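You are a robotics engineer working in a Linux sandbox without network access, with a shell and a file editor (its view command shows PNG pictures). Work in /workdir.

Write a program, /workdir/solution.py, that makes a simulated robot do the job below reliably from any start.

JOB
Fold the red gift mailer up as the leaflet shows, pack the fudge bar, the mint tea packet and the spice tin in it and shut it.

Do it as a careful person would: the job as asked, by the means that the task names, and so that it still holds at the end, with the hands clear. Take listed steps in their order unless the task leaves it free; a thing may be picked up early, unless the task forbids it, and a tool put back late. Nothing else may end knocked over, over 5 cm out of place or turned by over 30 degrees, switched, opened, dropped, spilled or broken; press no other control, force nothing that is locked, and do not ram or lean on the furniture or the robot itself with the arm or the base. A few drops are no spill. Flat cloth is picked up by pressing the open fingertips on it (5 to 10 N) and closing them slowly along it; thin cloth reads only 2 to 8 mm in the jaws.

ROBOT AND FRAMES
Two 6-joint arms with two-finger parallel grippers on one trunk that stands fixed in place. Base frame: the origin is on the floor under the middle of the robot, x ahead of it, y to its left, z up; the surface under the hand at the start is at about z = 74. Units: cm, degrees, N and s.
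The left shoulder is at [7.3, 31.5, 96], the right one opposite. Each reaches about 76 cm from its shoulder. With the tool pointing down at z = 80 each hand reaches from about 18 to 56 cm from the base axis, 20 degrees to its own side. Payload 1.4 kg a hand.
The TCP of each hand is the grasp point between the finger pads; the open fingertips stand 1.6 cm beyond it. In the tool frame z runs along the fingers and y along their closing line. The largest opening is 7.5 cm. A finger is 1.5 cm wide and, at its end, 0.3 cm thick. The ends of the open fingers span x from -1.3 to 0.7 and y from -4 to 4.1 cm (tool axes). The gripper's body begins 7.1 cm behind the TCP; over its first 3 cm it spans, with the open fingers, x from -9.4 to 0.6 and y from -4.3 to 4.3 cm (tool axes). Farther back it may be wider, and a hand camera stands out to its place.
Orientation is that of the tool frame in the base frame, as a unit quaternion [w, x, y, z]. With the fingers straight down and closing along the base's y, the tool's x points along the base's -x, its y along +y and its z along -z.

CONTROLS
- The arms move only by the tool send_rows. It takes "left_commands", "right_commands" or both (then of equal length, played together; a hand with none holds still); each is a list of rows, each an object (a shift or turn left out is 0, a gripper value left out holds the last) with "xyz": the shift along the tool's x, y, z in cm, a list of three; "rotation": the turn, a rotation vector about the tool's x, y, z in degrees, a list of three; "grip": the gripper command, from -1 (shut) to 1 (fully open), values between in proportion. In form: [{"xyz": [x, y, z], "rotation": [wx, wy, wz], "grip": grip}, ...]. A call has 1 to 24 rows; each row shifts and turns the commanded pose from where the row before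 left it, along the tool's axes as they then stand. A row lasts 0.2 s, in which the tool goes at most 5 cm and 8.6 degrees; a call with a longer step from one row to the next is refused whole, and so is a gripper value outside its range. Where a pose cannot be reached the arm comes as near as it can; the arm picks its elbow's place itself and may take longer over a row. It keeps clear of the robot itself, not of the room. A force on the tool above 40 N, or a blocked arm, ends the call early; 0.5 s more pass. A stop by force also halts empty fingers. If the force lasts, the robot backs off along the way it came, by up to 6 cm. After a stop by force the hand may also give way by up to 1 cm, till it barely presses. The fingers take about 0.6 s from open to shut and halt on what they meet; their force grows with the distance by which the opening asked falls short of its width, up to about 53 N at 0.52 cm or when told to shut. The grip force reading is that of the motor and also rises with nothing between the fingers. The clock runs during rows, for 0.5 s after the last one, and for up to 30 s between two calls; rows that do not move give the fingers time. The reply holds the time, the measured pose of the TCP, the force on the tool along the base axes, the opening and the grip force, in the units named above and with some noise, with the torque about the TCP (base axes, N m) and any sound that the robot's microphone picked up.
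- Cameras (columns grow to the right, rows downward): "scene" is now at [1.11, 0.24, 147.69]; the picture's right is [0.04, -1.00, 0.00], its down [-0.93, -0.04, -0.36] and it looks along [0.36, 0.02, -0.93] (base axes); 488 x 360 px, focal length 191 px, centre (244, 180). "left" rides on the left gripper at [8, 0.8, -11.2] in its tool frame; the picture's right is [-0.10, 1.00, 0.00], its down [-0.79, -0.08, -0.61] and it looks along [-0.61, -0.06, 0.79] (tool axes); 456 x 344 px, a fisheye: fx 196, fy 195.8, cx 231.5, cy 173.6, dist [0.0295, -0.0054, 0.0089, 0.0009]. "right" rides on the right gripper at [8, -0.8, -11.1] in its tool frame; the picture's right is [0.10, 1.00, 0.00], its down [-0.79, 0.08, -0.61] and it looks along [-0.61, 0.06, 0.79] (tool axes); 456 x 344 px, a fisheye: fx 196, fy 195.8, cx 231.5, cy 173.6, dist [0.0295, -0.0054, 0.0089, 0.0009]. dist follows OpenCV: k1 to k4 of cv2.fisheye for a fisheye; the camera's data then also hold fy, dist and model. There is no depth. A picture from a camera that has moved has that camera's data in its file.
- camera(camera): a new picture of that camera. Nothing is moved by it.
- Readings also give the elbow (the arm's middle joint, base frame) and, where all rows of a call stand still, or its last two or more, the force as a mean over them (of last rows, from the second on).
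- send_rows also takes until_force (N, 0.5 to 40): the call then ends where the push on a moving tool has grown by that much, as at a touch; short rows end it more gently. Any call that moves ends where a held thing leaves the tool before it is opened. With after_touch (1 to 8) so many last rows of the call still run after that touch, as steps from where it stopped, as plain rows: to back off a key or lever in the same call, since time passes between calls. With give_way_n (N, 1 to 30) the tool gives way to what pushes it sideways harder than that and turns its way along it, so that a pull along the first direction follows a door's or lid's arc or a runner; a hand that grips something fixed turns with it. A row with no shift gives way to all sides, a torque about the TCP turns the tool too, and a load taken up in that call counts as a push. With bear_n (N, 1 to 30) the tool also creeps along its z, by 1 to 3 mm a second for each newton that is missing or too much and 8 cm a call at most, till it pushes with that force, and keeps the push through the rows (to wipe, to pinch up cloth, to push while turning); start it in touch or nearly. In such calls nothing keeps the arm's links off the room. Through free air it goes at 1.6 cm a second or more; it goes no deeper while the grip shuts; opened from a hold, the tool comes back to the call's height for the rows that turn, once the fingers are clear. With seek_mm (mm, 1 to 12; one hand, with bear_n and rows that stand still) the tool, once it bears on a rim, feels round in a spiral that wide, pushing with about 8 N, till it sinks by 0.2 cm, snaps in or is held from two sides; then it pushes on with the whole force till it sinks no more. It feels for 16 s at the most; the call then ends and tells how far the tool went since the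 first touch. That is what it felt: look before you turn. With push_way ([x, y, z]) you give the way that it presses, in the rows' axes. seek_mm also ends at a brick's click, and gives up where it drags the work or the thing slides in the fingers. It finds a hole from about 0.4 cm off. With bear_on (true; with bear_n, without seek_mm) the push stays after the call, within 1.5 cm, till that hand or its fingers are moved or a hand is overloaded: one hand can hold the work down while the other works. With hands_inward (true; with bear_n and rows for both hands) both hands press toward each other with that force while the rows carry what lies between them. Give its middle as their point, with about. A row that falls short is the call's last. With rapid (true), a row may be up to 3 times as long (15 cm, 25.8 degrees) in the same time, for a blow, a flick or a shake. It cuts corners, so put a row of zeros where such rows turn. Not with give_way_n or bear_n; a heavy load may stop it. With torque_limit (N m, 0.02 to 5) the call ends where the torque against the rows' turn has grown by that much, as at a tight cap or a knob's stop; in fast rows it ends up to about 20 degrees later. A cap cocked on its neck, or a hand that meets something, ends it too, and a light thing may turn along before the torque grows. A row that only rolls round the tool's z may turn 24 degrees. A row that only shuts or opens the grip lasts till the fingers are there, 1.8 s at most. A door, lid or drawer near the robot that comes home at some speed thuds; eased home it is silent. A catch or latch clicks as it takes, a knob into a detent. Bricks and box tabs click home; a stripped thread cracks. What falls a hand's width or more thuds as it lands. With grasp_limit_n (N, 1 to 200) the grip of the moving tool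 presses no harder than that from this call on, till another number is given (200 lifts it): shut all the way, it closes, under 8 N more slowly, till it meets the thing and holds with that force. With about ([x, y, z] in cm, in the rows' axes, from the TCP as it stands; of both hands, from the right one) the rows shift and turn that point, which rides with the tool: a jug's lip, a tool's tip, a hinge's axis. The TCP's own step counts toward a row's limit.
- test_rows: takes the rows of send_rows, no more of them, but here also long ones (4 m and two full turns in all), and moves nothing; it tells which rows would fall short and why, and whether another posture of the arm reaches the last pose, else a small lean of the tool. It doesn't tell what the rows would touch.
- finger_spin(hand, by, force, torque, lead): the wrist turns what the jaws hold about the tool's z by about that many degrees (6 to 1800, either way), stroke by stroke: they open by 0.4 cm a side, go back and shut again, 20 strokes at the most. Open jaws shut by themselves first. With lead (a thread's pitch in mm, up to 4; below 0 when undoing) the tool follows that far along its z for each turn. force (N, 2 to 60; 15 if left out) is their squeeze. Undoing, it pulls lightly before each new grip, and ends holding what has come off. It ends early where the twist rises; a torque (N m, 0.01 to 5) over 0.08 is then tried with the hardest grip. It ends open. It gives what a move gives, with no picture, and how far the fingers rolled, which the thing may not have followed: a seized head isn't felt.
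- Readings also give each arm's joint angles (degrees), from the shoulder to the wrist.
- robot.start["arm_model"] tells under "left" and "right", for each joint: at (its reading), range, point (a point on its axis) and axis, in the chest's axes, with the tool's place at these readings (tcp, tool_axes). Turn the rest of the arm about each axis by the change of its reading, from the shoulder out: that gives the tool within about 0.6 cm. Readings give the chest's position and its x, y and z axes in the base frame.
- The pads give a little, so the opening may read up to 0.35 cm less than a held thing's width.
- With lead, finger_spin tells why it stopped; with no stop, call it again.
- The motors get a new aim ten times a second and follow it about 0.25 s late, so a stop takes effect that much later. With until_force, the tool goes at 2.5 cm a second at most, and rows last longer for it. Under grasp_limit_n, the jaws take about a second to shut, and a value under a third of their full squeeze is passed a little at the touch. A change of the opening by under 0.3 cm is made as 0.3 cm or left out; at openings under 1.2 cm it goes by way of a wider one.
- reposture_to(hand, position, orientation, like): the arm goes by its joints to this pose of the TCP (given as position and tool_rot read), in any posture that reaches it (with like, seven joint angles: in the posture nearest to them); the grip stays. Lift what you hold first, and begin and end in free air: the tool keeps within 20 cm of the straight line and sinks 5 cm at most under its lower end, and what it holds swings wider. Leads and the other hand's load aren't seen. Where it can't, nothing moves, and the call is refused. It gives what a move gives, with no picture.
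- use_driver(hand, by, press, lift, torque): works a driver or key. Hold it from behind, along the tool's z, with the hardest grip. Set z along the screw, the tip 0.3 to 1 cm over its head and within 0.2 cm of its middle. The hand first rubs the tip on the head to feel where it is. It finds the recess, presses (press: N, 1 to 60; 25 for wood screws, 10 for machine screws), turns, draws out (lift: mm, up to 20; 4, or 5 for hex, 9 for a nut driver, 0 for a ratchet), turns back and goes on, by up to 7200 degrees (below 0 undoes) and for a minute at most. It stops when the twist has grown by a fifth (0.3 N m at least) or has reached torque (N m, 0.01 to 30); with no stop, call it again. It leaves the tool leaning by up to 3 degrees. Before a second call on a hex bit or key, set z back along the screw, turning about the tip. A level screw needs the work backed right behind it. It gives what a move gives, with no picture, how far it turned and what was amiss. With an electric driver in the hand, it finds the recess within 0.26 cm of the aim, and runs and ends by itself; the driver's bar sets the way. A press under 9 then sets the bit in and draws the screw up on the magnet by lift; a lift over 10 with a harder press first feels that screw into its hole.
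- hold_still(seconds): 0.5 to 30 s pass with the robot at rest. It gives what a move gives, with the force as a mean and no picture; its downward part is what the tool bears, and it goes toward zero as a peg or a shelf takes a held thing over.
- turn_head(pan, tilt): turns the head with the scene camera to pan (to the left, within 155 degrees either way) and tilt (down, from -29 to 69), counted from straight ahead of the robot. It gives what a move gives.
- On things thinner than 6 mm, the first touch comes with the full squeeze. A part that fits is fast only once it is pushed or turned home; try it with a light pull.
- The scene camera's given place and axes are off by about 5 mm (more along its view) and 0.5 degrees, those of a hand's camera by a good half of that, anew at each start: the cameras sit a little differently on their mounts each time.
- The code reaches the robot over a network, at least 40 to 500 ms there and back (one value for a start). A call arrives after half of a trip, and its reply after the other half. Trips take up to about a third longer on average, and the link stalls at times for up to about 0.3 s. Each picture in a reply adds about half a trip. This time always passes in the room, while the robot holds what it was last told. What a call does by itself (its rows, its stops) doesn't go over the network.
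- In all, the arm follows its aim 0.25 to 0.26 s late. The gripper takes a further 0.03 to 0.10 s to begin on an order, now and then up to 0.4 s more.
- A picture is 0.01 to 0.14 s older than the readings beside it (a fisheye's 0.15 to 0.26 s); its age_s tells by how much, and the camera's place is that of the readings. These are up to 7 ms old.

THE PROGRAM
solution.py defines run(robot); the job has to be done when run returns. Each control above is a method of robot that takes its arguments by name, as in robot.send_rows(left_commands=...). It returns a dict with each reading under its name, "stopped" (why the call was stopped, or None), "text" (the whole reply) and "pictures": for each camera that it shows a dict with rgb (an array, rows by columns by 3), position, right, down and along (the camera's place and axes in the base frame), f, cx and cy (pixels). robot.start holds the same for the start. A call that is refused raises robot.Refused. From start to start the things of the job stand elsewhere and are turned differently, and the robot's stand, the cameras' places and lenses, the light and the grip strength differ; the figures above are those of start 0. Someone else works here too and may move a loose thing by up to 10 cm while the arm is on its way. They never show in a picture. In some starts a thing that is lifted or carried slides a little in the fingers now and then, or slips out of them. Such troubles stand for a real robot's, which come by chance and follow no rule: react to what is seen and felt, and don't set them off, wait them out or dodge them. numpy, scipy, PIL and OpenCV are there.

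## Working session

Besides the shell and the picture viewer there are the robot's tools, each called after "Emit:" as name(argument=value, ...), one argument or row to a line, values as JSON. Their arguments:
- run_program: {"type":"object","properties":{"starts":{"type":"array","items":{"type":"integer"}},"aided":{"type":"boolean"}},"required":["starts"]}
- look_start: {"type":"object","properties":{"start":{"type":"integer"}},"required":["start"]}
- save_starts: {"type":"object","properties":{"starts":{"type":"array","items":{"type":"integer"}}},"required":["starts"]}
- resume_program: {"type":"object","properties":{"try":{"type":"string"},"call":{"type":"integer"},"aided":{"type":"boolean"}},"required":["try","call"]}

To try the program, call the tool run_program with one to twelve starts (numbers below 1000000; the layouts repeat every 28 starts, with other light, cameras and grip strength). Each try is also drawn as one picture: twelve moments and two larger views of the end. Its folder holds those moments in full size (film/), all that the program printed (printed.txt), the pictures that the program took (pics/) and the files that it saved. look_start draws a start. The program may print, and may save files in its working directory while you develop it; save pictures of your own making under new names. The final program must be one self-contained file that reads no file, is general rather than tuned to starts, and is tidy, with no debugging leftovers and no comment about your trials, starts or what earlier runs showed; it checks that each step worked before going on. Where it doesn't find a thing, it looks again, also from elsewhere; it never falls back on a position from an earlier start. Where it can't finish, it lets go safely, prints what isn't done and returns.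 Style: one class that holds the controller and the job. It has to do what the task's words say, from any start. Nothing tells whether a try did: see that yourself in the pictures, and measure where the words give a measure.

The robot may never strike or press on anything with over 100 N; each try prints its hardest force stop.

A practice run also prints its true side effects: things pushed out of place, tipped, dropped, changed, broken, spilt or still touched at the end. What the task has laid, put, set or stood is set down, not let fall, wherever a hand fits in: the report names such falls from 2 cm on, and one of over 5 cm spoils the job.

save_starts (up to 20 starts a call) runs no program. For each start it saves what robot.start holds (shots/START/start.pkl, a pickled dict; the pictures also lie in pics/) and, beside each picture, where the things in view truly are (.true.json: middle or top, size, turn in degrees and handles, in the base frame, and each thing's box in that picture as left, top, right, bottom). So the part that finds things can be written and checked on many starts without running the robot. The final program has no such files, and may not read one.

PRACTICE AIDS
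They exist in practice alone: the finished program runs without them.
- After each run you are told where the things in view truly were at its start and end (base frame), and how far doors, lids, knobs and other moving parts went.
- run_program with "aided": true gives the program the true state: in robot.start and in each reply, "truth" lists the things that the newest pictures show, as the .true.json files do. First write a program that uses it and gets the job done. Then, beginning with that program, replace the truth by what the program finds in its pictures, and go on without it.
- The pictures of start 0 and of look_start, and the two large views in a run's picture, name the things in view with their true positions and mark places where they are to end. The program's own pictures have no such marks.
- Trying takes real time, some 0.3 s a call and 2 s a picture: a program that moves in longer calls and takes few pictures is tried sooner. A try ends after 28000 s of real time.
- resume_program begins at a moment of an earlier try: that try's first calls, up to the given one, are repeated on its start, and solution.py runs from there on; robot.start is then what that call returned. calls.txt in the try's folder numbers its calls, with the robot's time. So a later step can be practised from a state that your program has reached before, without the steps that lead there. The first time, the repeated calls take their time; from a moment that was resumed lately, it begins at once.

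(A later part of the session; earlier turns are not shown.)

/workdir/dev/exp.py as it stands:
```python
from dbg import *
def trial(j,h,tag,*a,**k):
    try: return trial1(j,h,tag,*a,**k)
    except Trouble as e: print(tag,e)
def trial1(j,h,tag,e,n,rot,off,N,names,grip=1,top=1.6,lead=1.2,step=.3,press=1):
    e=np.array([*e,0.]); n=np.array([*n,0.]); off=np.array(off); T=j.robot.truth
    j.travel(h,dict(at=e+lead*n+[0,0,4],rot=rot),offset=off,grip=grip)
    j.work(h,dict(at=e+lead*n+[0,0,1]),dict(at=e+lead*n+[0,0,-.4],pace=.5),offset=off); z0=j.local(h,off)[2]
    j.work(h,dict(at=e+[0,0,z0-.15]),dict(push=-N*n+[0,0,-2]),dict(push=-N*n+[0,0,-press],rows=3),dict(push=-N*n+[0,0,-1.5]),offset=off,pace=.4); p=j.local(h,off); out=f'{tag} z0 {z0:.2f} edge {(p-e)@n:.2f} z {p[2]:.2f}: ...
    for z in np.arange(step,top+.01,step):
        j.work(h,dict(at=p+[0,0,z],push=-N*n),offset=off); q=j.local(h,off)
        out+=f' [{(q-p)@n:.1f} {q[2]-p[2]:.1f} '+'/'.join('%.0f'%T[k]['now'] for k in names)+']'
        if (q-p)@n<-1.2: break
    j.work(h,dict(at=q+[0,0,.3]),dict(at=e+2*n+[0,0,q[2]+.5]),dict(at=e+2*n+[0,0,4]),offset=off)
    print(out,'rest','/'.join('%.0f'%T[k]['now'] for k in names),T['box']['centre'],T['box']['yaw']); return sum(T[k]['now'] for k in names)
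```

```bash
cd /workdir; ls; wc -l src/*; cat dev/build.sh; cat dev/stub.py
```

```text
dev
f.sh
geo.py
last.sh
pics
res.sh
runs
shots
show.sh
solution.py
src
start0
sum.sh
v
   190 src/00_head.py
   218 src/10_arm.py
   409 src/20_see.py
    98 src/25_table.py
    89 src/30_start.py
   136 src/35_push.py
   407 src/40_fold.py
   180 src/50_pack.py
   117 src/60_shut.py
   103 src/70_job.py
  1947 total
#!/bin/bash
cat /workdir/src/[0-9]*.py > /workdir/dev/sol.py
import sys; sys.path.insert(0,'/workdir/dev')
from exp import *
def job(j): j.do_job()
def run(robot): main(robot,job)
```

```bash
cd /workdir; cat src/00_head.py src/70_job.py
```

```text
"""Folds the red gift mailer, packs the three treats in it and shuts it.

Lengths are in cm, forces in N and angles in degrees (joints in radians). The mailer's frame has its
origin under the middle of the base, x to the right and y toward the lid. Moves are written for the
right hand and mirrored for the left one.
"""
import re

import cv2
import numpy as np
from scipy.ndimage import gaussian_filter1d, map_coordinates
from scipy.spatial.transform import Rotation

HANDS = ('left', 'right')
SIDE = {'left': -1, 'right': 1}
OTHER = {'left': 'right', 'right': 'left'}
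TABLE = 74.0
CARD = 0.3
BOX_PLACE = np.array([38.5, 0.])
UP = np.array([0., 0., 1.])

# Half the length and width of each treat, and their common height.
TREATS = {'fudge bar': (4.25, 2.1), 'mint tea packet': (3.5, 2.4), 'spice tin': (2.7, 2.7)}
THICK = 1.8
# Their places in the box: x and level.
PACKED_AT = {'fudge bar': (-2.8, CARD), 'mint tea packet': (2.9, CARD), 'spice tin': (0, CARD + THICK)}

# The six moving joints: servo stiffness (N cm / rad), friction band, sag, backlash and give under load.
JOINTS = [0, 1, 3, 4, 5, 6]
STIFFNESS = np.array([8000, 8000, 8000, 1050, 1050, 1050.])
FRICTION = np.radians([0.32, 0.46, 0.36, 0.45, 0.62, 0.5])
LOAD_FRICTION = 0.13
SAG = np.radians([0, -0.1, -0.25, 0.1, 0, 0])
BACKLASH = np.radians([0.16, 0.06, 0.03, 0.04, 0.08, 0.05])
GIVE = np.radians([0.05, 0.04, 0.08, 0.5, 0.5, 0.5]) / 100
CHEST = np.array([0, 0, 92]), np.array([15, 40, 8])
TIP = np.array([-0.05, 0, 1.6])
NOSE = np.array([0.4, 0, 1.5])
NEAR_PAD = np.array([0.2, 3.75, 1.55])
FAR_PAD = np.array([0.6, -3.75, 1.55])
WEDGE = np.array([0.4, 1.9, 1.5])

# Panels: name -> (parent, a point of the crease, its axis, outline on the flat blank).
def _mirrored(points):
    return [(-x, y) for x, y in reversed(points)]


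def _whole(half):
    return half + _mirrored(half)


PANELS = {
    'base': (None, None, None, _whole([(9.33, -5.65), (9.33, 5.65)])),
    'front': ('base', (0, -5.65), (-1, 0), _whole([(.4, -12.03), (.87, -12.45), (1, -12.95), (9, -12.95), (9, -5.65)])),
    'back': ('base', (0, 5.65), (1, 0), _whole([(9, 5.65), (9, 12.95)])),
    'lid': ('back', (0, 12.95), (1, 0), _whole([(8.19, 12.95), (8.19, 23.91)])),
    'flap': ('lid', (0, 23.91), (1, 0), _whole([(7.48, 23.91), (7.48, 28.4), (7.27, 29.3), (6.8, 29.95), (6.15, 30.42),
                                               (5.3, 30.58)])),
}
_EAR = [(9, 5.85), (13.7, 5.85), (14.05, 6.2), (14.05, 11.08), (11.6, 12.52), (9, 12.7)]
for _hand, _s in SIDE.items():
    for _name, _parent, _x, _outline in (
            ('front ear', 'front', 9, [(x, -y) for x, y in reversed(_EAR)]),
            ('back ear', 'back', 9, _EAR),
            ('wing', 'lid', 8.19, [(8.19, 13.15), (10, 13.63), (11.75, 14.88), (13.3, 16.55), (14.34, 17.95),
                                   (14.34, 21.18), (8.19, 23.38)]),
            ('outer', 'base', 9.33, [(9.33, -5.76), (16.63, -5.76), (16.63, 5.76), (9.33, 5.76)]),
            ('top', _hand + ' outer', 16.63, [(16.63, -5.35), (17.31, -5.33), (17.31, 5.33), (16.63, 5.35)]),
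            ('inner', _hand + ' top', 17.31, [(17.31, -5.33), (24.2, -5.05), (24.2, 5.05), (17.31, 5.33)])):
        PANELS[f'{_hand} {_name}'] = (_parent, (_s * _x, 0), (0, -_s), _outline if _s > 0 else _mirrored(_outline))
NAMES = list(PANELS)
# The angles that each kind of crease can be found at.
SWING = {'front': (0, 103), 'back': (0, 109), 'lid': (-42, 97), 'flap': (0, 109), 'ear': (-36, 109), 'wing': (-24, 109),
         'outer': (0, 91), 'inner': (0, 181)}

# Places where a finger can push the flat blank's right half, with the way into the card; and how the blank slides.
PUSH_PLACES = ([((24.2, y), 180) for y in (-2.7, 0, 2.7)] + [((x, 5.2), -90) for x in (17, 21.5)]
               + [((x, -5.2), 90) for x in (17, 21.5)] + [((x, -12.95), 90) for x in (3, 7.5)]
               + [((14.05, -8.6), 180), ((14.05, 8.6), 180), ((14.34, 19.5), 180), ((11.5, 22.2), -110),
                  ((7.48, 26.5), 180), ((2.5, 30.58), -90)])
SLIDE_CENTRE = 6.2j
SLIDE_RADIUS = 15.

# Edges of an open finger that its own camera sees against the table (tool frame, the finger at +y).
FINGER_EDGES = [[(0.7, 4.01, 1.2), (0.7, 4.4, -1.0)], [(0.7, 4.76, -2.0), (0.7, 5.89, -4.7)],
                [(-0.2, 3.75, 1.56), (-0.7, 3.75, 1.31)], [(-1.37, 3.75, 0.6), (-3.17, 3.75, -2.2)]]

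# Layout of the estimate: mailer pose, crease angles, and the errors of the arms and the cameras.
POSE = slice(0, 6)
CREASE = {name: 5 + i for i, name in enumerate(NAMES) if i}
OFFSET = {'left': slice(22, 28), 'right': slice(28, 34)}
MOUNT = {'left': slice(34, 40), 'right': slice(40, 46), 'scene': slice(46, 52)}
LENS = {'left': 52, 'right': 53, 'scene': 54}
SIZE = 55


class Trouble(Exception):
    """A step can't go on as planned."""


def unit(v):
    v = np.asarray(v, float)
    return v / (np.linalg.norm(v, axis=-1, keepdims=True) + 1e-12)


def cross(a, b):
    return np.stack([a[..., 1] * b[..., 2] - a[..., 2] * b[..., 1], a[..., 2] * b[..., 0] - a[..., 0] * b[..., 2],
                     a[..., 0] * b[..., 1] - a[..., 1] * b[..., 0]], -1)


def turn(v):
    """Rotation matrix of a rotation vector in radians."""
    return cv2.Rodrigues(np.asarray(v, float))[0]


def turn_of(matrix):
    return Rotation.from_matrix(matrix).as_rotvec()


def about(axis, degrees):
    return turn(np.radians(degrees) * np.asarray(axis, float))


def heading(degrees):
    return np.array([np.cos(np.radians(degrees)), np.sin(np.radians(degrees)), 0.])


def aim(camera, out=0., back=0.):
    """Fingers down with the camera toward an azimuth, then the wrist leaned toward +x (out) and +y (back)."""
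    x = heading(camera)
    return about((-1, 0, 0), back) @ about((0, 1, 0), out) @ np.column_stack([x, cross(-UP, x), -UP])


def leaning(camera, lean):
    """Fingers down with the camera toward an azimuth, and the wrist leaned that way too."""
    return about(heading(camera + 90), lean) @ aim(camera)


def bent(panel, point, **angles):
    """Place and axes of a point of the flat blank's right half, with creases folded by some degrees."""
    name = panel if panel in PANELS else 'right ' + panel.replace('_', ' ')
    point, axes = np.asarray(point, float), np.eye(3)
    while name != 'base':
        parent, pivot, axis, _ = PANELS[name]
        rot = about([*axis, 0], angles.get(name.replace('right ', '').replace(' ', '_'), 0))
        pivot = np.array([*pivot, CARD / 2])
        point, axes, name = pivot + rot @ (point - pivot), rot @ axes, parent
    return point, axes


def filled(corners):
    """Points on all the lines between some corners."""
    return np.concatenate([corners + (corners[:, None] - corners) * t for t in (0, .25, .5)]).reshape(-1, 3)


def sample(image, pixels):
    return map_coordinates(image, [pixels[..., 1], pixels[..., 0]], order=1, mode='nearest')


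class MailerJob:
    def __init__(self, robot):
        self.robot = robot
        self.reading = robot.start
        chest = np.array(robot.start['chest position'], float)
        self.arms = {}
        for hand in HANDS:
            model = robot.start['arm_model'][hand]
            self.arms[hand] = dict(
                at=np.radians(model['at'])[JOINTS], limits=np.radians(model['range'])[JOINTS],
                points=np.array(model['point'])[JOINTS] + chest, axes=unit(np.array(model['axis'])[JOINTS]),
                tcp=np.array(model['tcp']) + chest, tool=Rotation.from_matrix(np.array(model['tool_axes']).T).as_matrix())
        self.x = np.zeros(SIZE)
        spread = np.zeros(SIZE)
        spread[:22] = 1e-3
        for hand in HANDS:
            spread[OFFSET[hand]] = np.radians([.6, .5, .5, 2, 2, 2])
            spread[MOUNT[hand]] = [.3] * 3 + [.007] * 3
        spread[MOUNT['scene']] = [.6] * 3 + [.01] * 3
        spread[list(LENS.values())] = .005
        self.cov = np.diag(spread ** 2)
        self.drift = {hand: np.zeros(6) for hand in HANDS}
        self.last_way = {hand: np.zeros(6) for hand in HANDS}
        self.commanded, self.goal, self.force, self.pinned, self.treats = {}, {}, {}, {}, {}
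        self.unsettled, self.done, self.clicks, self.clearance, self.front_holder = set(), set(), 0, 0., None
        self.edge = self.leaflet_map = self.blank_place = self.hooked = None
        self.beyond = dict.fromkeys([*CREASE, 'upright'], 0.)
        for hand in HANDS:
            self.settle(hand)
        self.build_model()


    # ---------------------------------------------------------------- the job

    def recover(self):
        """Lets go of everything, parks the hands and looks the mailer over."""
        for hand in sorted(HANDS, key=lambda hand: hand in self.pinned):
            self.pinned.pop(hand, None)
            try:
                x, y, z = self.local(hand)
                if z < 14:
                    self.work(hand, dict(at=(x, y, z)))
                    self.set_grip(hand, max(self.reading[hand + '_gripper_width'] / 3.75 - 1, -.3), grasp_limit_n=200)
                    self.work(hand, dict(at=(x + 5 * (10 < x < 30), y, max(z, 11))), dict(at=(max(x + 5, 20), y, 14)))
            except Trouble:
                self.settle(hand)
            self.park(hand)
        self.front_holder = None
        self.doubt(0, 7)

    def insist(self, what, done, step, *arguments, tries=4):
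        """Repeats a step till it is seen to have worked."""
        for _ in range(tries):
            if not done():
                self.log(f'>> {what}')
                try:
                    step(*arguments)
                except Trouble as trouble:
                    self.log(f'TROUBLE {trouble}')
                    self.recover()
                    if self.blank_place:
                        self.look(3)
        if not done():
            raise Trouble(what)

    def place_blank(self):
        """Brings the blank to where the hands reach all of it; once it is creased, roughly there will do.

        Gives the hand that is nearer to its wing.
        """
        slack = 1 if self.angle('back') < 5 else 3.5
        if not self.treats or self.misplaced(complex(*self.x[:2]), self.x[5], self.blank_place, slack) > 0:
            self.park(*HANDS)
            self.clear_table(self.blank_place)
            self.look(3)
            self.align(self.blank_place)
        return min(HANDS, key=lambda hand: self.homeward(hand, self.placed(hand, dict(at=(10, 23, 0)))['at']))

    def raise_front(self):
        hand = self.place_blank()
        (self.fold_front if self.angle('front') > 10 else self.crease_front if self.angle('back') > 5 else self.crease_back)(hand)

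    def raise_rear(self):
        hand = self.place_blank()
        (self.fold_back if self.angle('back') > 22 else self.raise_back)(hand)

    def close_side(self, hand):
        self.take_front(OTHER[hand])
        clicks, rolled = self.clicks, self.angle(hand + ' top') + self.angle(hand + ' inner')
        if rolled + self.angle(hand + ' outer') < 12:
            return self.crease_side(hand)
        standing = rolled > 160 and self.angle(hand + ' outer') > 80
        if self.done and not standing:
            self.open_wing(hand)
        for _ in range(0 if self.done else 4):
            if self.angle('back') < 84.5:
                self.straighten_back(hand)
            elif self.lid_lean() > 7 and self.angle('back') > 88.5 and not standing:
                self.lean_back(hand)
        if standing:
            self.travel(hand, dict(at=(22, -4, 13), rot=aim(-90, 0, -21)), dict(at=(9, -2, 11), rot=aim(-90, 0, -21)), grip=-.3)
        else:
            self.roll_side(hand)
        self.latch_side(hand, clicks)

    def close_lid(self, hand):
        if self.lid_lean() < 62:
            self.take_front(OTHER[hand])
            self.catch_flap(hand)
            self.leave_front()
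            self.park(OTHER[hand])
            self.shut_lid(hand)
        self.press_lid(hand)

    def do_job(self):
        self.insist('the blank is not found', lambda: self.blank_place, self.calibrate)
        self.insist('the front wall is not up', lambda: self.angle('front') > 70, self.raise_front, tries=12)
        if not self.done:
            self.insist('the back wall is not up', lambda: self.angle('back') > 86, self.raise_rear, tries=6)
        for hand in (OTHER[self.hooked], self.hooked):
            if hand in self.done:
                continue
            for wall in ('back', 'front'):
                self.insist(f'the {hand} {wall} ear is not in', lambda: self.angle(f'{hand} {wall} ear') > 82, self.fold_ear, hand, wall)
            self.insist(f'the {hand} side is not latched', lambda: hand in self.done, self.close_side, hand, tries=6)
        self.insist('the tuck flap is not bent', lambda: self.angle('flap') > 58, self.bend_flap, self.hooked)
        if self.treats:
            self.free_hands()
        for name in TREATS:
            self.insist(f'the {name} is not packed', lambda: name not in self.treats, self.pack, name, tries=6)
        for hand in HANDS:
            self.insist(f'the {hand} wing is not folded', lambda: self.angle(hand + ' wing') > 90, self.fold_wing, hand)
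        self.insist('the lid is not shut', lambda: self.lid_lean() > 86, self.close_lid, 'right')
        self.free_hands()
```

```bash
cd /workdir; cat src/40_fold.py
```

```text
    # ---------------------------------------------------------------- holding and lifting panels

    def hold(self, hand, x, y, rot, grip=-1, force=21.):
        """Pins the mailer to the table with the fingertips, no harder than the soft arm can bear."""
        self.travel(hand, dict(at=(x, y, self.headroom()), rot=rot), offset=NOSE, grip=grip)
        q = self.route(hand, [self.placed(hand, dict(at=(x, y, 0)))], NOSE)[-1][0]
        force = min(force, 11.8 / np.linalg.norm(self.compliance(hand, q, NOSE)[2]))
        self.work(hand, dict(at=(x, y, 2.3)), dict(at=(x, y, .3), pace=.5), dict(push=(0, 0, -force)), offset=NOSE)
        self.pinned[hand] = -force * UP, NOSE
        self.expect_tip(False)
        before = self.x[:2].copy()
        self.look(1.5)
        self.log(f'hold {force:.0f}', hand, NOSE)
        if np.linalg.norm(self.x[:2] - before) > 2.5:
            raise Trouble('the blank has moved')

    def headroom(self):
        """The height at which the fingers pass over the base, which the lid's weight may tip up."""
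        return 14. if self.angle('front') > 45 else 9.

    def unhold(self, hand):
        self.pinned.pop(hand, None)
        x, y, _ = self.local(hand, NOSE)
        self.work(hand, dict(at=(x, y, .5)), dict(at=(x, y, self.headroom())), offset=NOSE)

    def wait(self, seconds):
        self.note(self.robot.hold_still(seconds=seconds))

    def urge(self, hand, stop, offset, most, step=2.):
        """Pushes harder and harder, up to some force, while a stiff crease keeps the finger short of a stop."""
        way = unit(stop['push'])
        for force in np.arange(np.linalg.norm(stop['push']), most, step):
            if (stop['at'] - self.local(hand, offset)) @ way > .15:
                self.work(hand, dict(stop, push=force * way, rows=3), offset=offset)

    def review(self, name, rest):
        """Aims farther next time if a crease was bent, but sprang back to less than it should rest at."""
        short = rest - self.angle(name)
        self.beyond[name] += np.clip(short / .62, 0, 9) * (short < 35)

    def lag(self, hand, offset=TIP):
        """How far card keeps a finger from where it was sent."""
        offset = np.asarray(offset) * [1, SIDE[hand], 1]
        p, rot = self.chain(hand, self.goal[hand])[:2]
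        return np.linalg.norm(p + rot @ offset - self.point(hand, offset))

    def check(self, hand, offset, most):
        if self.lag(hand, offset) > most:
            raise Trouble(f'the {hand} hand is caught')

    def seat(self, hand, edge, outward, rot, offset, force):
        """Sets a fingertip on the table and presses it on a flat panel's edge, to lift that by friction."""
        start = edge + .9 * outward
        self.travel(hand, dict(at=start + [0, 0, 5], rot=rot), offset=offset, grip=1)
        self.work(hand, dict(at=start + [0, 0, 1.6]), dict(at=start, pace=.4), dict(push=(0, 0, -5), rows=2),
                  dict(at=edge, push=-3 * outward - 4 * UP, rows=3), dict(push=-force * outward - 6 * UP, rows=3),
                  dict(push=-force * outward, rows=2), offset=offset)
        self.log('seated', hand, offset)

    def hook_stop(self, edge, axes, side, moment, reach, depth, tilt):
        """Where a finger goes to bear on the far edge of a panel that turns about x: on its pad, or, steeper, its tip.

        side is 1 for a panel behind its crease and -1 for one in front, reach its length and tilt the pad's lean.
        """
        along = side * axes[:, 1]
        slope = np.degrees(np.arctan2(along[2], side * along[1])) % 360
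        if 85 - tilt < slope < 300:
            return dict(at=edge - depth * along, push=moment / (reach - depth) * axes[:, 2], pace=1.2)
        down, rise = np.array([0, -side * np.tan(np.radians(tilt)), -1]), np.radians(tilt + 5)
        force = moment / reach / np.sin(np.radians(slope) + rise) + np.interp(slope, (20, 55), (2.5, 0)) * (moment > 0)
        return dict(at=edge + down * np.clip(edge[2] - .1, 0, depth), pace=1,
                    push=min(force, 7) * np.array([0, -side * np.cos(rise), np.sin(rise)]))

    # ---------------------------------------------------------------- front and back walls

    def wing_stop(self, back, load=1., tip=0., moment=22., depth=2.):
        """The stop that holds the back wall at an angle by the root of a wing, with the base tipped forward."""
        edge, axes = bent('lid', (9.9, 22.85, 0), back=back, lid=self.angle('lid') + 9 * load)
        pivot, tipped = np.array([0, -5.65, 0]), about((1, 0, 0), tip)
        stop = self.hook_stop(pivot + tipped @ (edge - pivot), tipped @ axes, 1, moment * load, 17.4, depth, 5)
        return dict(stop, rot=about(UP, -np.interp(stop['at'][1], (10, 21), (0, 20))) @ aim(0, 40, 5))

    def hook_wing(self, hand):
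        stop = self.wing_stop(self.angle('back'), 0)
        behind = stop['at'] + [.8, 2, 0]
        self.travel(hand, dict(at=behind + [6, -1, 3], rot=stop['rot']), offset=FAR_PAD, grip=1)
        self.work(hand, dict(at=behind, pace=1.2), stop, dict(push=(0, np.interp(self.angle('back'), (10, 40), (-3, -1)), 0), rows=2),
                  offset=FAR_PAD)

    def leave_wing(self, hand, stops):
        """Lets the lid back along some stops, and draws the hand off to the side."""
        stops = [dict(stop, push=(0, 0, 0), pace=2) for stop in stops]
        last = stops[-1]['at']
        self.work(hand, *stops, dict(at=last + [1, 1.5, 0]), dict(at=last + [11, 1.5, 3]), offset=FAR_PAD)

    def crease_back(self, hand, force=6.):
        """Lifts the lid by friction on a wing's edge, so that its creases keep a bend."""
        self.hold(OTHER[hand], 0, -2.5, aim(0, 35))
        edge, outward = np.array([10.2, 22.66, 0]), heading(70.3)
        self.seat(hand, edge, outward, about(UP, -20) @ aim(0, 40, 5), FAR_PAD, force)
        stops = []
        for angle in (2, 5, 9, 14, 20, 26, 32, 38, 44):
            at, axes = bent('lid', edge, back=angle, lid=min(.4 * angle, 9))
            inward = min(force, 1.3 / np.tan(np.radians(max(angle - 6, 1))))
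            stops.append(dict(at=at, push=1.3 * bent('back', edge, back=1.1 * angle)[1][:, 2] - inward * unit(at * [0, 1, 1] + [6, -5.65, 0]),
                              pace=.7))
        self.work(hand, *stops, offset=FAR_PAD)
        self.log('lifted', hand, FAR_PAD)
        self.wait(3)
        at = self.local(hand, FAR_PAD)
        self.work(hand, dict(at=at + [0, 1, 0]), dict(at=at + [4, 2, 0]), dict(at=at + [12, 0, 2]), offset=FAR_PAD)
        self.expect(7, back=13, lid=0)
        self.look()
        self.unhold(OTHER[hand])

    def crease_front(self, hand):
        """Pins the front wall and lifts the rest of the blank by a wing, so that the front crease keeps a bend."""
        def lifted(angle, radius, pull):
            outward, onward = heading(angle)[[2, 0, 1]], heading(angle + 90)[[2, 0, 1]]
            return dict(at=[9.9, -5.65, 0] + radius * outward, push=pull * (outward + .5 * onward), pace=1)

        self.hold(OTHER[hand], 0, -7.8, aim(0, 25))
        back, shut = self.angle('back'), FAR_PAD * [1, .02, 1]
        self.hook_wing(hand)
        stops = [self.wing_stop(angle, 1, tip, 18, 3) for angle, tip in ((back + 2, 0), (20, 0), (30, 0), (42, 1), (52, 2), (62, 3))]
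        self.work(hand, *stops, dict(stops[-1], pad=shut), offset=FAR_PAD)
        self.set_grip(hand, -1, grasp_limit_n=30)
        self.log(f"wing held {self.reading[hand + '_gripper_width']}", hand, shut)
        self.work(hand, lifted(52, 22.8, 2), lifted(62, 23.6, 2.5), lifted(73, 24, 2.5), offset=shut)
        self.log('tipped', hand, shut)
        self.wait(4)
        self.work(hand, lifted(58, 23.6, 1), offset=shut)
        self.unhold(OTHER[hand])
        self.work(hand, dict(lifted(54, 23.6, 0), pad=FAR_PAD), offset=shut, grasp_limit_n=200)
        self.leave_wing(hand, [self.wing_stop(angle, 0, tip) for angle, tip in ((30, 22), (24, 12), (18, 5), (15, 0))])
        self.expect(8, front=20, back=22)
        self.look(2)

    def front_stop(self, angle, moment=22.):
        edge, axes = bent('front', (4, -12.95, 0), front=angle)
        tilt, depth = np.interp(angle, (25, 70), (3, 12)), np.clip(edge[2] - .4, .3, 1.7)
        return dict(self.hook_stop(edge, axes, -1, moment, 7.3, depth, tilt), rot=about(UP, tilt - 12) @ aim(0, 25, -tilt))

    def fold_front(self, hand):
        """Sweeps the front wall well past upright, since it springs back."""
        self.hold(OTHER[hand], 4, 3.6, aim(0, 35, 8))
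        start, target = self.angle('front'), 138 + self.beyond['front']
        if start < 8:
            return self.unhold(OTHER[hand])
        first = self.front_stop(start, 0)
        self.travel(hand, dict(first, at=(23, -6, 12)), dict(first, at=first['at'] + [0, -.3, 6]), offset=NEAR_PAD, grip=1)
        self.work(hand, dict(at=first['at'] + [0, -1.2, 2.5]), dict(at=first['at'] + [0, -1.2, 0], pace=1), dict(first, pace=.6),
                  dict(push=(0, 3, 0), rows=2),
                  *[self.front_stop(angle) for angle in np.linspace(start + 5, target, 14)], offset=NEAR_PAD)
        self.urge(hand, self.front_stop(target), NEAR_PAD, 9)
        self.log('over', hand, NEAR_PAD)
        self.wait(8)
        self.log('held', hand, NEAR_PAD)
        stops = [self.front_stop(angle, 0) for angle in np.linspace(target, 55, 6)]
        self.work(hand, *stops, dict(at=stops[-1]['at'] + [3, -1, 7]), dict(at=(20, -10, 14)), offset=NEAR_PAD)
        self.expect(8, front=78)
        self.look()
        self.review('front', 80)
        self.unhold(OTHER[hand])

    def sweep_wing(self, hand, target):
        start = self.angle('back')
        self.hook_wing(hand)
        self.work(hand, self.wing_stop(start + 3), *[self.wing_stop(angle) for angle in np.linspace(start + 14, target, 10)],
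                  offset=FAR_PAD)
        self.log('swept', hand, FAR_PAD)

    def raise_back(self, hand, target=72):
        """Sweeps the back wall up by a wing, as far as the lid keeps clear of a hand on the base."""
        self.hold(OTHER[hand], 4, -1.5, aim(0, 35))
        self.sweep_wing(hand, target)
        self.wait(3)
        self.leave_wing(hand, [self.wing_stop(angle, 0) for angle in np.linspace(target, .5 * target, 6)])
        self.expect(9, back=32)
        self.expect(4, lid=self.angle('lid'))
        self.look()
        self.unhold(OTHER[hand])

    def back_stop(self, angle, moment=24.):
        at, axes = bent('back', (7, 11.7, -.3), back=angle)
        return dict(at=at, push=moment / 6 * axes[:, 2], pace=1)

    def fold_back(self, hand):
        """Sweeps the back wall over by a wing, then slides down onto the wall itself and presses it nearly flat."""
        self.hold(OTHER[hand], 20.6, 0, aim(-90), grip=.2, force=26)
        self.hooked, target = hand, 155 + self.beyond['back']
        self.sweep_wing(hand, 130)
        at, axes = bent('lid', (7, 19, -.3), back=132, lid=self.angle('lid') + 9)
        self.work(hand, dict(self.wing_stop(130), pad=NOSE), dict(at=at, push=1.8 * axes[:, 2], pace=1), self.back_stop(134),
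                  offset=FAR_PAD)
        self.log('slid', hand, NOSE)
        self.work(hand, *[self.back_stop(angle) for angle in np.linspace(140, target, 4)], offset=NOSE)
        self.log('over', hand, NOSE)
        self.urge(hand, self.back_stop(target), NOSE, 22)
        self.log(f'urged {np.linalg.norm(self.force[hand]):.0f}', hand, NOSE)
        self.wait(8)
        stops = [dict(self.back_stop(angle, 0), rot=aim(0, 45, lean)) for angle, lean in ((145, 5), (130, 8), (115, 15))]
        self.work(hand, *stops, dict(self.back_stop(115), at=stops[-1]['at'] + [4, 0, 0], push=(0, 0, 0)), offset=NOSE)
        self.log('back', hand, NOSE)
        self.work(hand, dict(at=(17, 5, 7)), dict(at=(22, 3, 10), rot=aim(0, 40)), offset=NOSE)
        self.expect(8, back=92)
        self.expect(4, lid=0)
        self.expect(6, front=self.angle('front') + 5)
        for side in HANDS:
            self.expect(15, side, back_ear=-22)
        self.look(1)
        self.review('back', 92)
        self.unhold(OTHER[hand])

    # ---------------------------------------------------------------- ears and sides

    def take_front(self, hand, force=14.):
        """Holds the mailer by its front wall, upright and pressed on the table, and draws it to the best place."""
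        if self.front_holder == hand:
            return
        self.free_hands()
        rot = aim(0, 38, self.angle('front') - 87 if self.done else -3)
        self.travel(hand, dict(at=(18, -6, 14), rot=rot), grip=.2)
        self.look(1)
        y = bent('front', (0, -11.5, 0), front=self.angle('front'))[0][1]
        upright = y if self.done else -5.9
        self.work(hand, dict(at=(4, y, 9.5)), dict(at=(3.2, y, 4.2), pace=1.2), dict(at=(3.2, upright, 4.2), pace=.5))
        self.set_grip(hand, -1, grasp_limit_n=200)
        self.front_holder = hand
        if np.abs(self.x[:2] - BOX_PLACE).max() > 1 or abs(np.cos(self.x[5])) > .04:
            self.x[[0, 1, 5]] = *BOX_PLACE, -np.pi / 2
            self.work(hand, dict(at=(3.2, upright, 4.2), rot=rot, pace=.7))
        self.work(hand, dict(push=(0, 0, -force)))
        self.pinned[hand] = -force * UP, TIP
        self.expect(3, front=self.angle('front') if self.done else 87)
        self.look(1)
        self.log(f"front held {self.reading[hand + '_gripper_width']}", hand)

    def leave_front(self):
        hand, self.front_holder = self.front_holder, None
        self.pinned.pop(hand, None)
        x, y, z = self.local(hand)
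        self.work(hand, dict(at=(x, y, z)))
        self.set_grip(hand, .2)
        self.work(hand, dict(at=(x + 1, y - .5, 9.5)), dict(at=(18, y, 14)))
        if not self.done:
            self.expect(6, front=80)

    def free_hands(self):
        if self.front_holder:
            self.leave_front()
        self.park(*HANDS)

    def ear_stop(self, wall, angle, load=1.):
        """The finger bears low on the ear, where it bends the wall least."""
        side, height = -1 if wall == 'front' else 1, 1.3
        at, axes = bent(wall + '_ear', (13, side * (5.65 + height), -.6), **{wall: self.angle(wall), wall + '_ear': angle})
        yaw = np.interp(angle, (60, 150), (0, -25) if wall == 'back' else (0, -6))
        push = np.interp(angle, (80, 130), (2.4, 1.8)) * (axes[:, 2] + np.interp(angle, (50, 110), (.1, -.3)) * UP)
        return dict(at=at, rot=about(UP, yaw) @ aim(-90, 60), push=load * push, pace=1)

    def lean_back(self, hand):
        """Leans the back wall outward a little, so that its ears don't drag on the flat sides."""
        self.travel(hand, dict(at=(18, 0, 9), rot=about(UP, -50) @ aim(-90, 58)), grip=-1)
        self.work(hand, dict(at=(7, 1.5, 6)), dict(at=(7, 6.6, 5.3), pace=1), dict(at=(7, 2, 6)), dict(at=(20, 1, 9)))
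        self.expect(6, back=min(self.angle('back') - 8, 80))
        self.look()

    def fold_ear(self, hand, wall):
        """Pokes an ear round, well into the box, since it springs back."""
        self.take_front(OTHER[hand])
        if wall == 'back' and self.angle('back') > 84:
            self.lean_back(hand)
        name = f'{hand} {wall} ear'
        start, target = self.angle(name), 156 + min(self.beyond[name], 14)
        first = self.ear_stop(wall, start - 8, 0)
        first['at'] += [0, (-1 if wall == 'front' else 1) * (1.5 - 1.5 * np.sin(np.radians(min(start, 0)))), 0]
        self.travel(hand, dict(first, at=first['at'] + [7, 0, 3]), grip=-1)
        stops = [self.ear_stop(wall, angle) for angle in np.linspace(start, target - 12, 10)]
        self.work(hand, dict(first, pace=1.5), *stops[:6])
        if self.lag(hand) > 2.2:
            self.work(hand, dict(at=self.local(hand) + [9, 0, 2]))
            self.expect(4, back=self.angle('back') + 8 * (wall == 'back'))
            return self.look()
        self.work(hand, *stops[6:])
        self.urge(hand, self.ear_stop(wall, target, .6), TIP, 4, .5)
        self.log('over', hand)
        self.wait(6)
        self.log('held', hand)
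        short = max(self.lag(hand) - 1, 0)
        stops = [dict(self.ear_stop(wall, angle, 0), pace=2) for angle in np.linspace(target - 20, 75, 4)]
        self.work(hand, *stops, dict(at=stops[-1]['at'] + [9, 0, 3]))
        self.expect(6 + 4 * short, hand, **{wall + '_ear': max(93 - 25 * short, 50)})
        if wall == 'back' and not self.done:
            self.expect(5, back=self.angle('back') - 3)
        self.look()
        self.review(name, 92)

    def crease_side(self, hand, target=57., force=7., y=-3.):
        """Lifts a side's far edge by friction, so that it stays high enough for a finger to get under."""
        def stop(angle, along, across):
            at, axes = bent('inner', (24.2, y, .1), top=.27 * angle, inner=.73 * angle)
            return dict(at=at, rot=aim(-90, 9, -angle / 4), push=across * axes[:, 2] - along * axes[:, 0], pace=.6)

        pad = np.array([.1, -3.75, 1.6])
        self.seat(hand, np.array([24.2, y, 0]), np.array([1, 0, 0]), aim(-90, 9), pad, force)
        self.work(hand, *[stop(angle, np.interp(angle, (20, 55), (force, 3)), 1.9) for angle in np.linspace(4, target, 9)], offset=pad)
        self.log('lifted', hand, pad)
        self.wait(3)
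        self.work(hand, *[dict(stop(angle, 0, 0), pace=1.5) for angle in (.7 * target, .4 * target)], offset=pad)
        self.work(hand, dict(at=self.local(hand, pad) + [8, 0, 1]), dict(at=(33, y, 8)), offset=pad)
        self.expect(10, hand, inner=20)
        self.expect(2, hand, top=0, outer=0)
        self.look()

    def open_wing(self, hand):
        """Pushes a wing and then the lid backward, out of the way of the rising side."""
        def stop(x, lid, wing, force=0.):
            at, _ = bent('wing', (x, 19, .7), back=self.angle('back'), lid=lid, wing=wing)
            return dict(at=at, rot=about(UP, -5 if x > 9 else -15) @ aim(-120, 68), push=(0, force, 0), pace=1)

        lid = self.angle('lid')
        first = stop(13, lid, max(self.angle(hand + ' wing'), 5) + 25)
        self.travel(hand, dict(first, at=first['at'] + [9, -1, 0]), grip=-1)
        self.work(hand, dict(first, pace=2), stop(13, lid, 0), stop(13, min(lid, 0), -28, 1))
        self.log('opened', hand)
        self.work(hand, stop(12, lid + 6, 0), stop(7.2, lid + 6, 0), stop(7.2, -14, 0, 2.5))
        self.log('leaned', hand)
        self.work(hand, stop(7.2, 12, 0), dict(at=first['at'] + [9, 0, 0]))
        self.expect(7, hand, wing=-8)
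        self.expect(5, lid=-5)
        self.look()

    def straighten_back(self, hand):
        """Pushes the back wall nearly upright again from under the wing; its crease's friction keeps it there."""
        behind = bent('back', (0, 9.1, -2.2), back=max(self.angle('back'), 65))[0][1]
        last = dict(at=np.array([7.6, 6.7 - np.radians(self.beyond['upright']) * 3.3, 3.3]), push=np.array([0, -1.5, 0]), pace=.7)
        self.travel(hand, dict(at=(17, 1, 7), rot=about(UP, 2) @ aim(-90, 73)), grip=-1)
        self.work(hand, dict(at=(11.5, behind, 3.7), pace=1.5), dict(at=(7.6, behind, 3.3), pace=1.5), last)
        self.urge(hand, last, TIP, 4, 1)
        self.log('straight', hand)
        self.work(hand, dict(at=(7.6, 8, 3.3)), dict(at=(11.5, 8, 3.7)), dict(at=(20, -1, 8)))
        self.expect(5, back=87)
        self.look()
        self.beyond['upright'] += np.clip(87 - self.angle('back'), -4, 4)

    def roll_side(self, hand, y=-2.3):
        """Raises an outer wall, then rolls its inner wall over between the fingers and squeezes it home."""
        def under(outer, radius):
            at, axes = bent('outer', (9.33 + radius, y, -.2), outer=outer)
            return dict(at=at, push=14 / radius * axes[:, 2], pace=.9)

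        def over(roll, top, radius, lean, width=0.):
            way, face = heading(90 + roll)[[0, 2, 1]], heading(roll)[[0, 2, 1]]
            at = np.array([9.33, y, 7.45]) + .68 * heading(90 + top)[[0, 2, 1]] + radius * way + CARD / 2 * face
            width = max(width, (9.55 - at[0]) / np.cos(np.radians(lean)))
            return dict(at=at, rot=aim(-90, lean, -21), pad=np.array([0, width / 2, 1.6]), pace=.7,
                        push=-face * np.interp(roll, (10, 35), (2, 15 / (radius + .6))) * [roll < 90, 0, 1])

        self.travel(hand, dict(at=(29, y, 3), rot=aim(-90, 55, -20)), grip=-1)
        self.work(hand, dict(at=(25, y, .9)), dict(at=(19, y, 1.1), pace=1.5))
        self.log('under', hand)
        self.work(hand, *[under(*stage) for stage in ((25, 8), (38, 6.5), (50, 6), (62, 6), (75, 6), (87, 6.5))])
        self.log('up', hand)
        self.check(hand, TIP, 1)
        last = TIP
        for stage in ((8, 0, 1.5, 55, 3), (35, 20, 1.6, 50, 3.5), (55, 38, 1.6, 42, 3.5), (75, 55, 1.6, 32, 3.5),
                      (100, 75, 1.7, 20), (120, 85, 2.2, 12), (135, 88, 3.5, 8), (150, 88, 4.5, 3, 3.3)):
            stop = over(*stage)
            self.work(hand, stop, offset=last)
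            last = stop['pad']
            self.log(f"{stage[0]} {self.reading[hand + '_gripper_width']}", hand, last)
            self.check(hand, last, 2)
        self.work(hand, dict(at=(8.2, -1.3, 1.1), rot=aim(-90, 0, -21), pace=.6))
        self.set_grip(hand, -1, grasp_limit_n=30)
        self.work(hand, dict(at=(8.6, -1.3, 1.1), rows=6))
        self.log(f"squeezed {self.reading[hand + '_gripper_width']}", hand)

    def latch_side(self, hand, clicks):
        """Pinches a rolled side, which brings its tabs over their slots, and draws it down till they click."""
        grasp = dict(at=(8.8, -1.3, 3.6), rot=aim(-90, 0, -21))
        squeeze = 5
        for _ in range(3):
            self.set_grip(hand, -.45)
            self.work(hand, dict(grasp, pace=1.5))
            self.set_grip(hand, -1, grasp_limit_n=squeeze)
            self.wait(1)
            self.log(f"pinch {squeeze} {self.reading[hand + '_finger_force']}", hand)
            for force in (8, 14, 20, 24, 28, 32):
                if self.clicks < clicks + 2 and self.local(hand)[2] > 2:
                    self.work(hand, dict(grasp, push=-force * UP, rows=3))
            self.log(f"drawn {np.linalg.norm(self.force[hand]):.0f} {self.reading[hand + '_gripper_width']} {self.reading[hand + '_finger_force']}", hand)
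            squeeze += 3 * (self.local(hand)[2] <= 2)
            self.work(hand, dict(at=self.local(hand), rows=2))
            if self.clicks > clicks:
                break
        x = self.local(hand)[0] + .1
        self.set_grip(hand, -.3, grasp_limit_n=200)
        self.work(hand, dict(at=(x, -1.3, 9.5)), dict(at=(x + 1, -1.5, 11)), dict(at=(22, -4, 13)))
        if self.clicks > clicks:
            self.done.add(hand)
            self.expect(.5, hand, outer=89.7, top=80.5, inner=99, front_ear=89.5, back_ear=89.5)
            self.expect(1, front=89.5, back=89.5)
        else:
            self.expect(8, hand, outer=88, top=65, inner=112)
        self.look()
```

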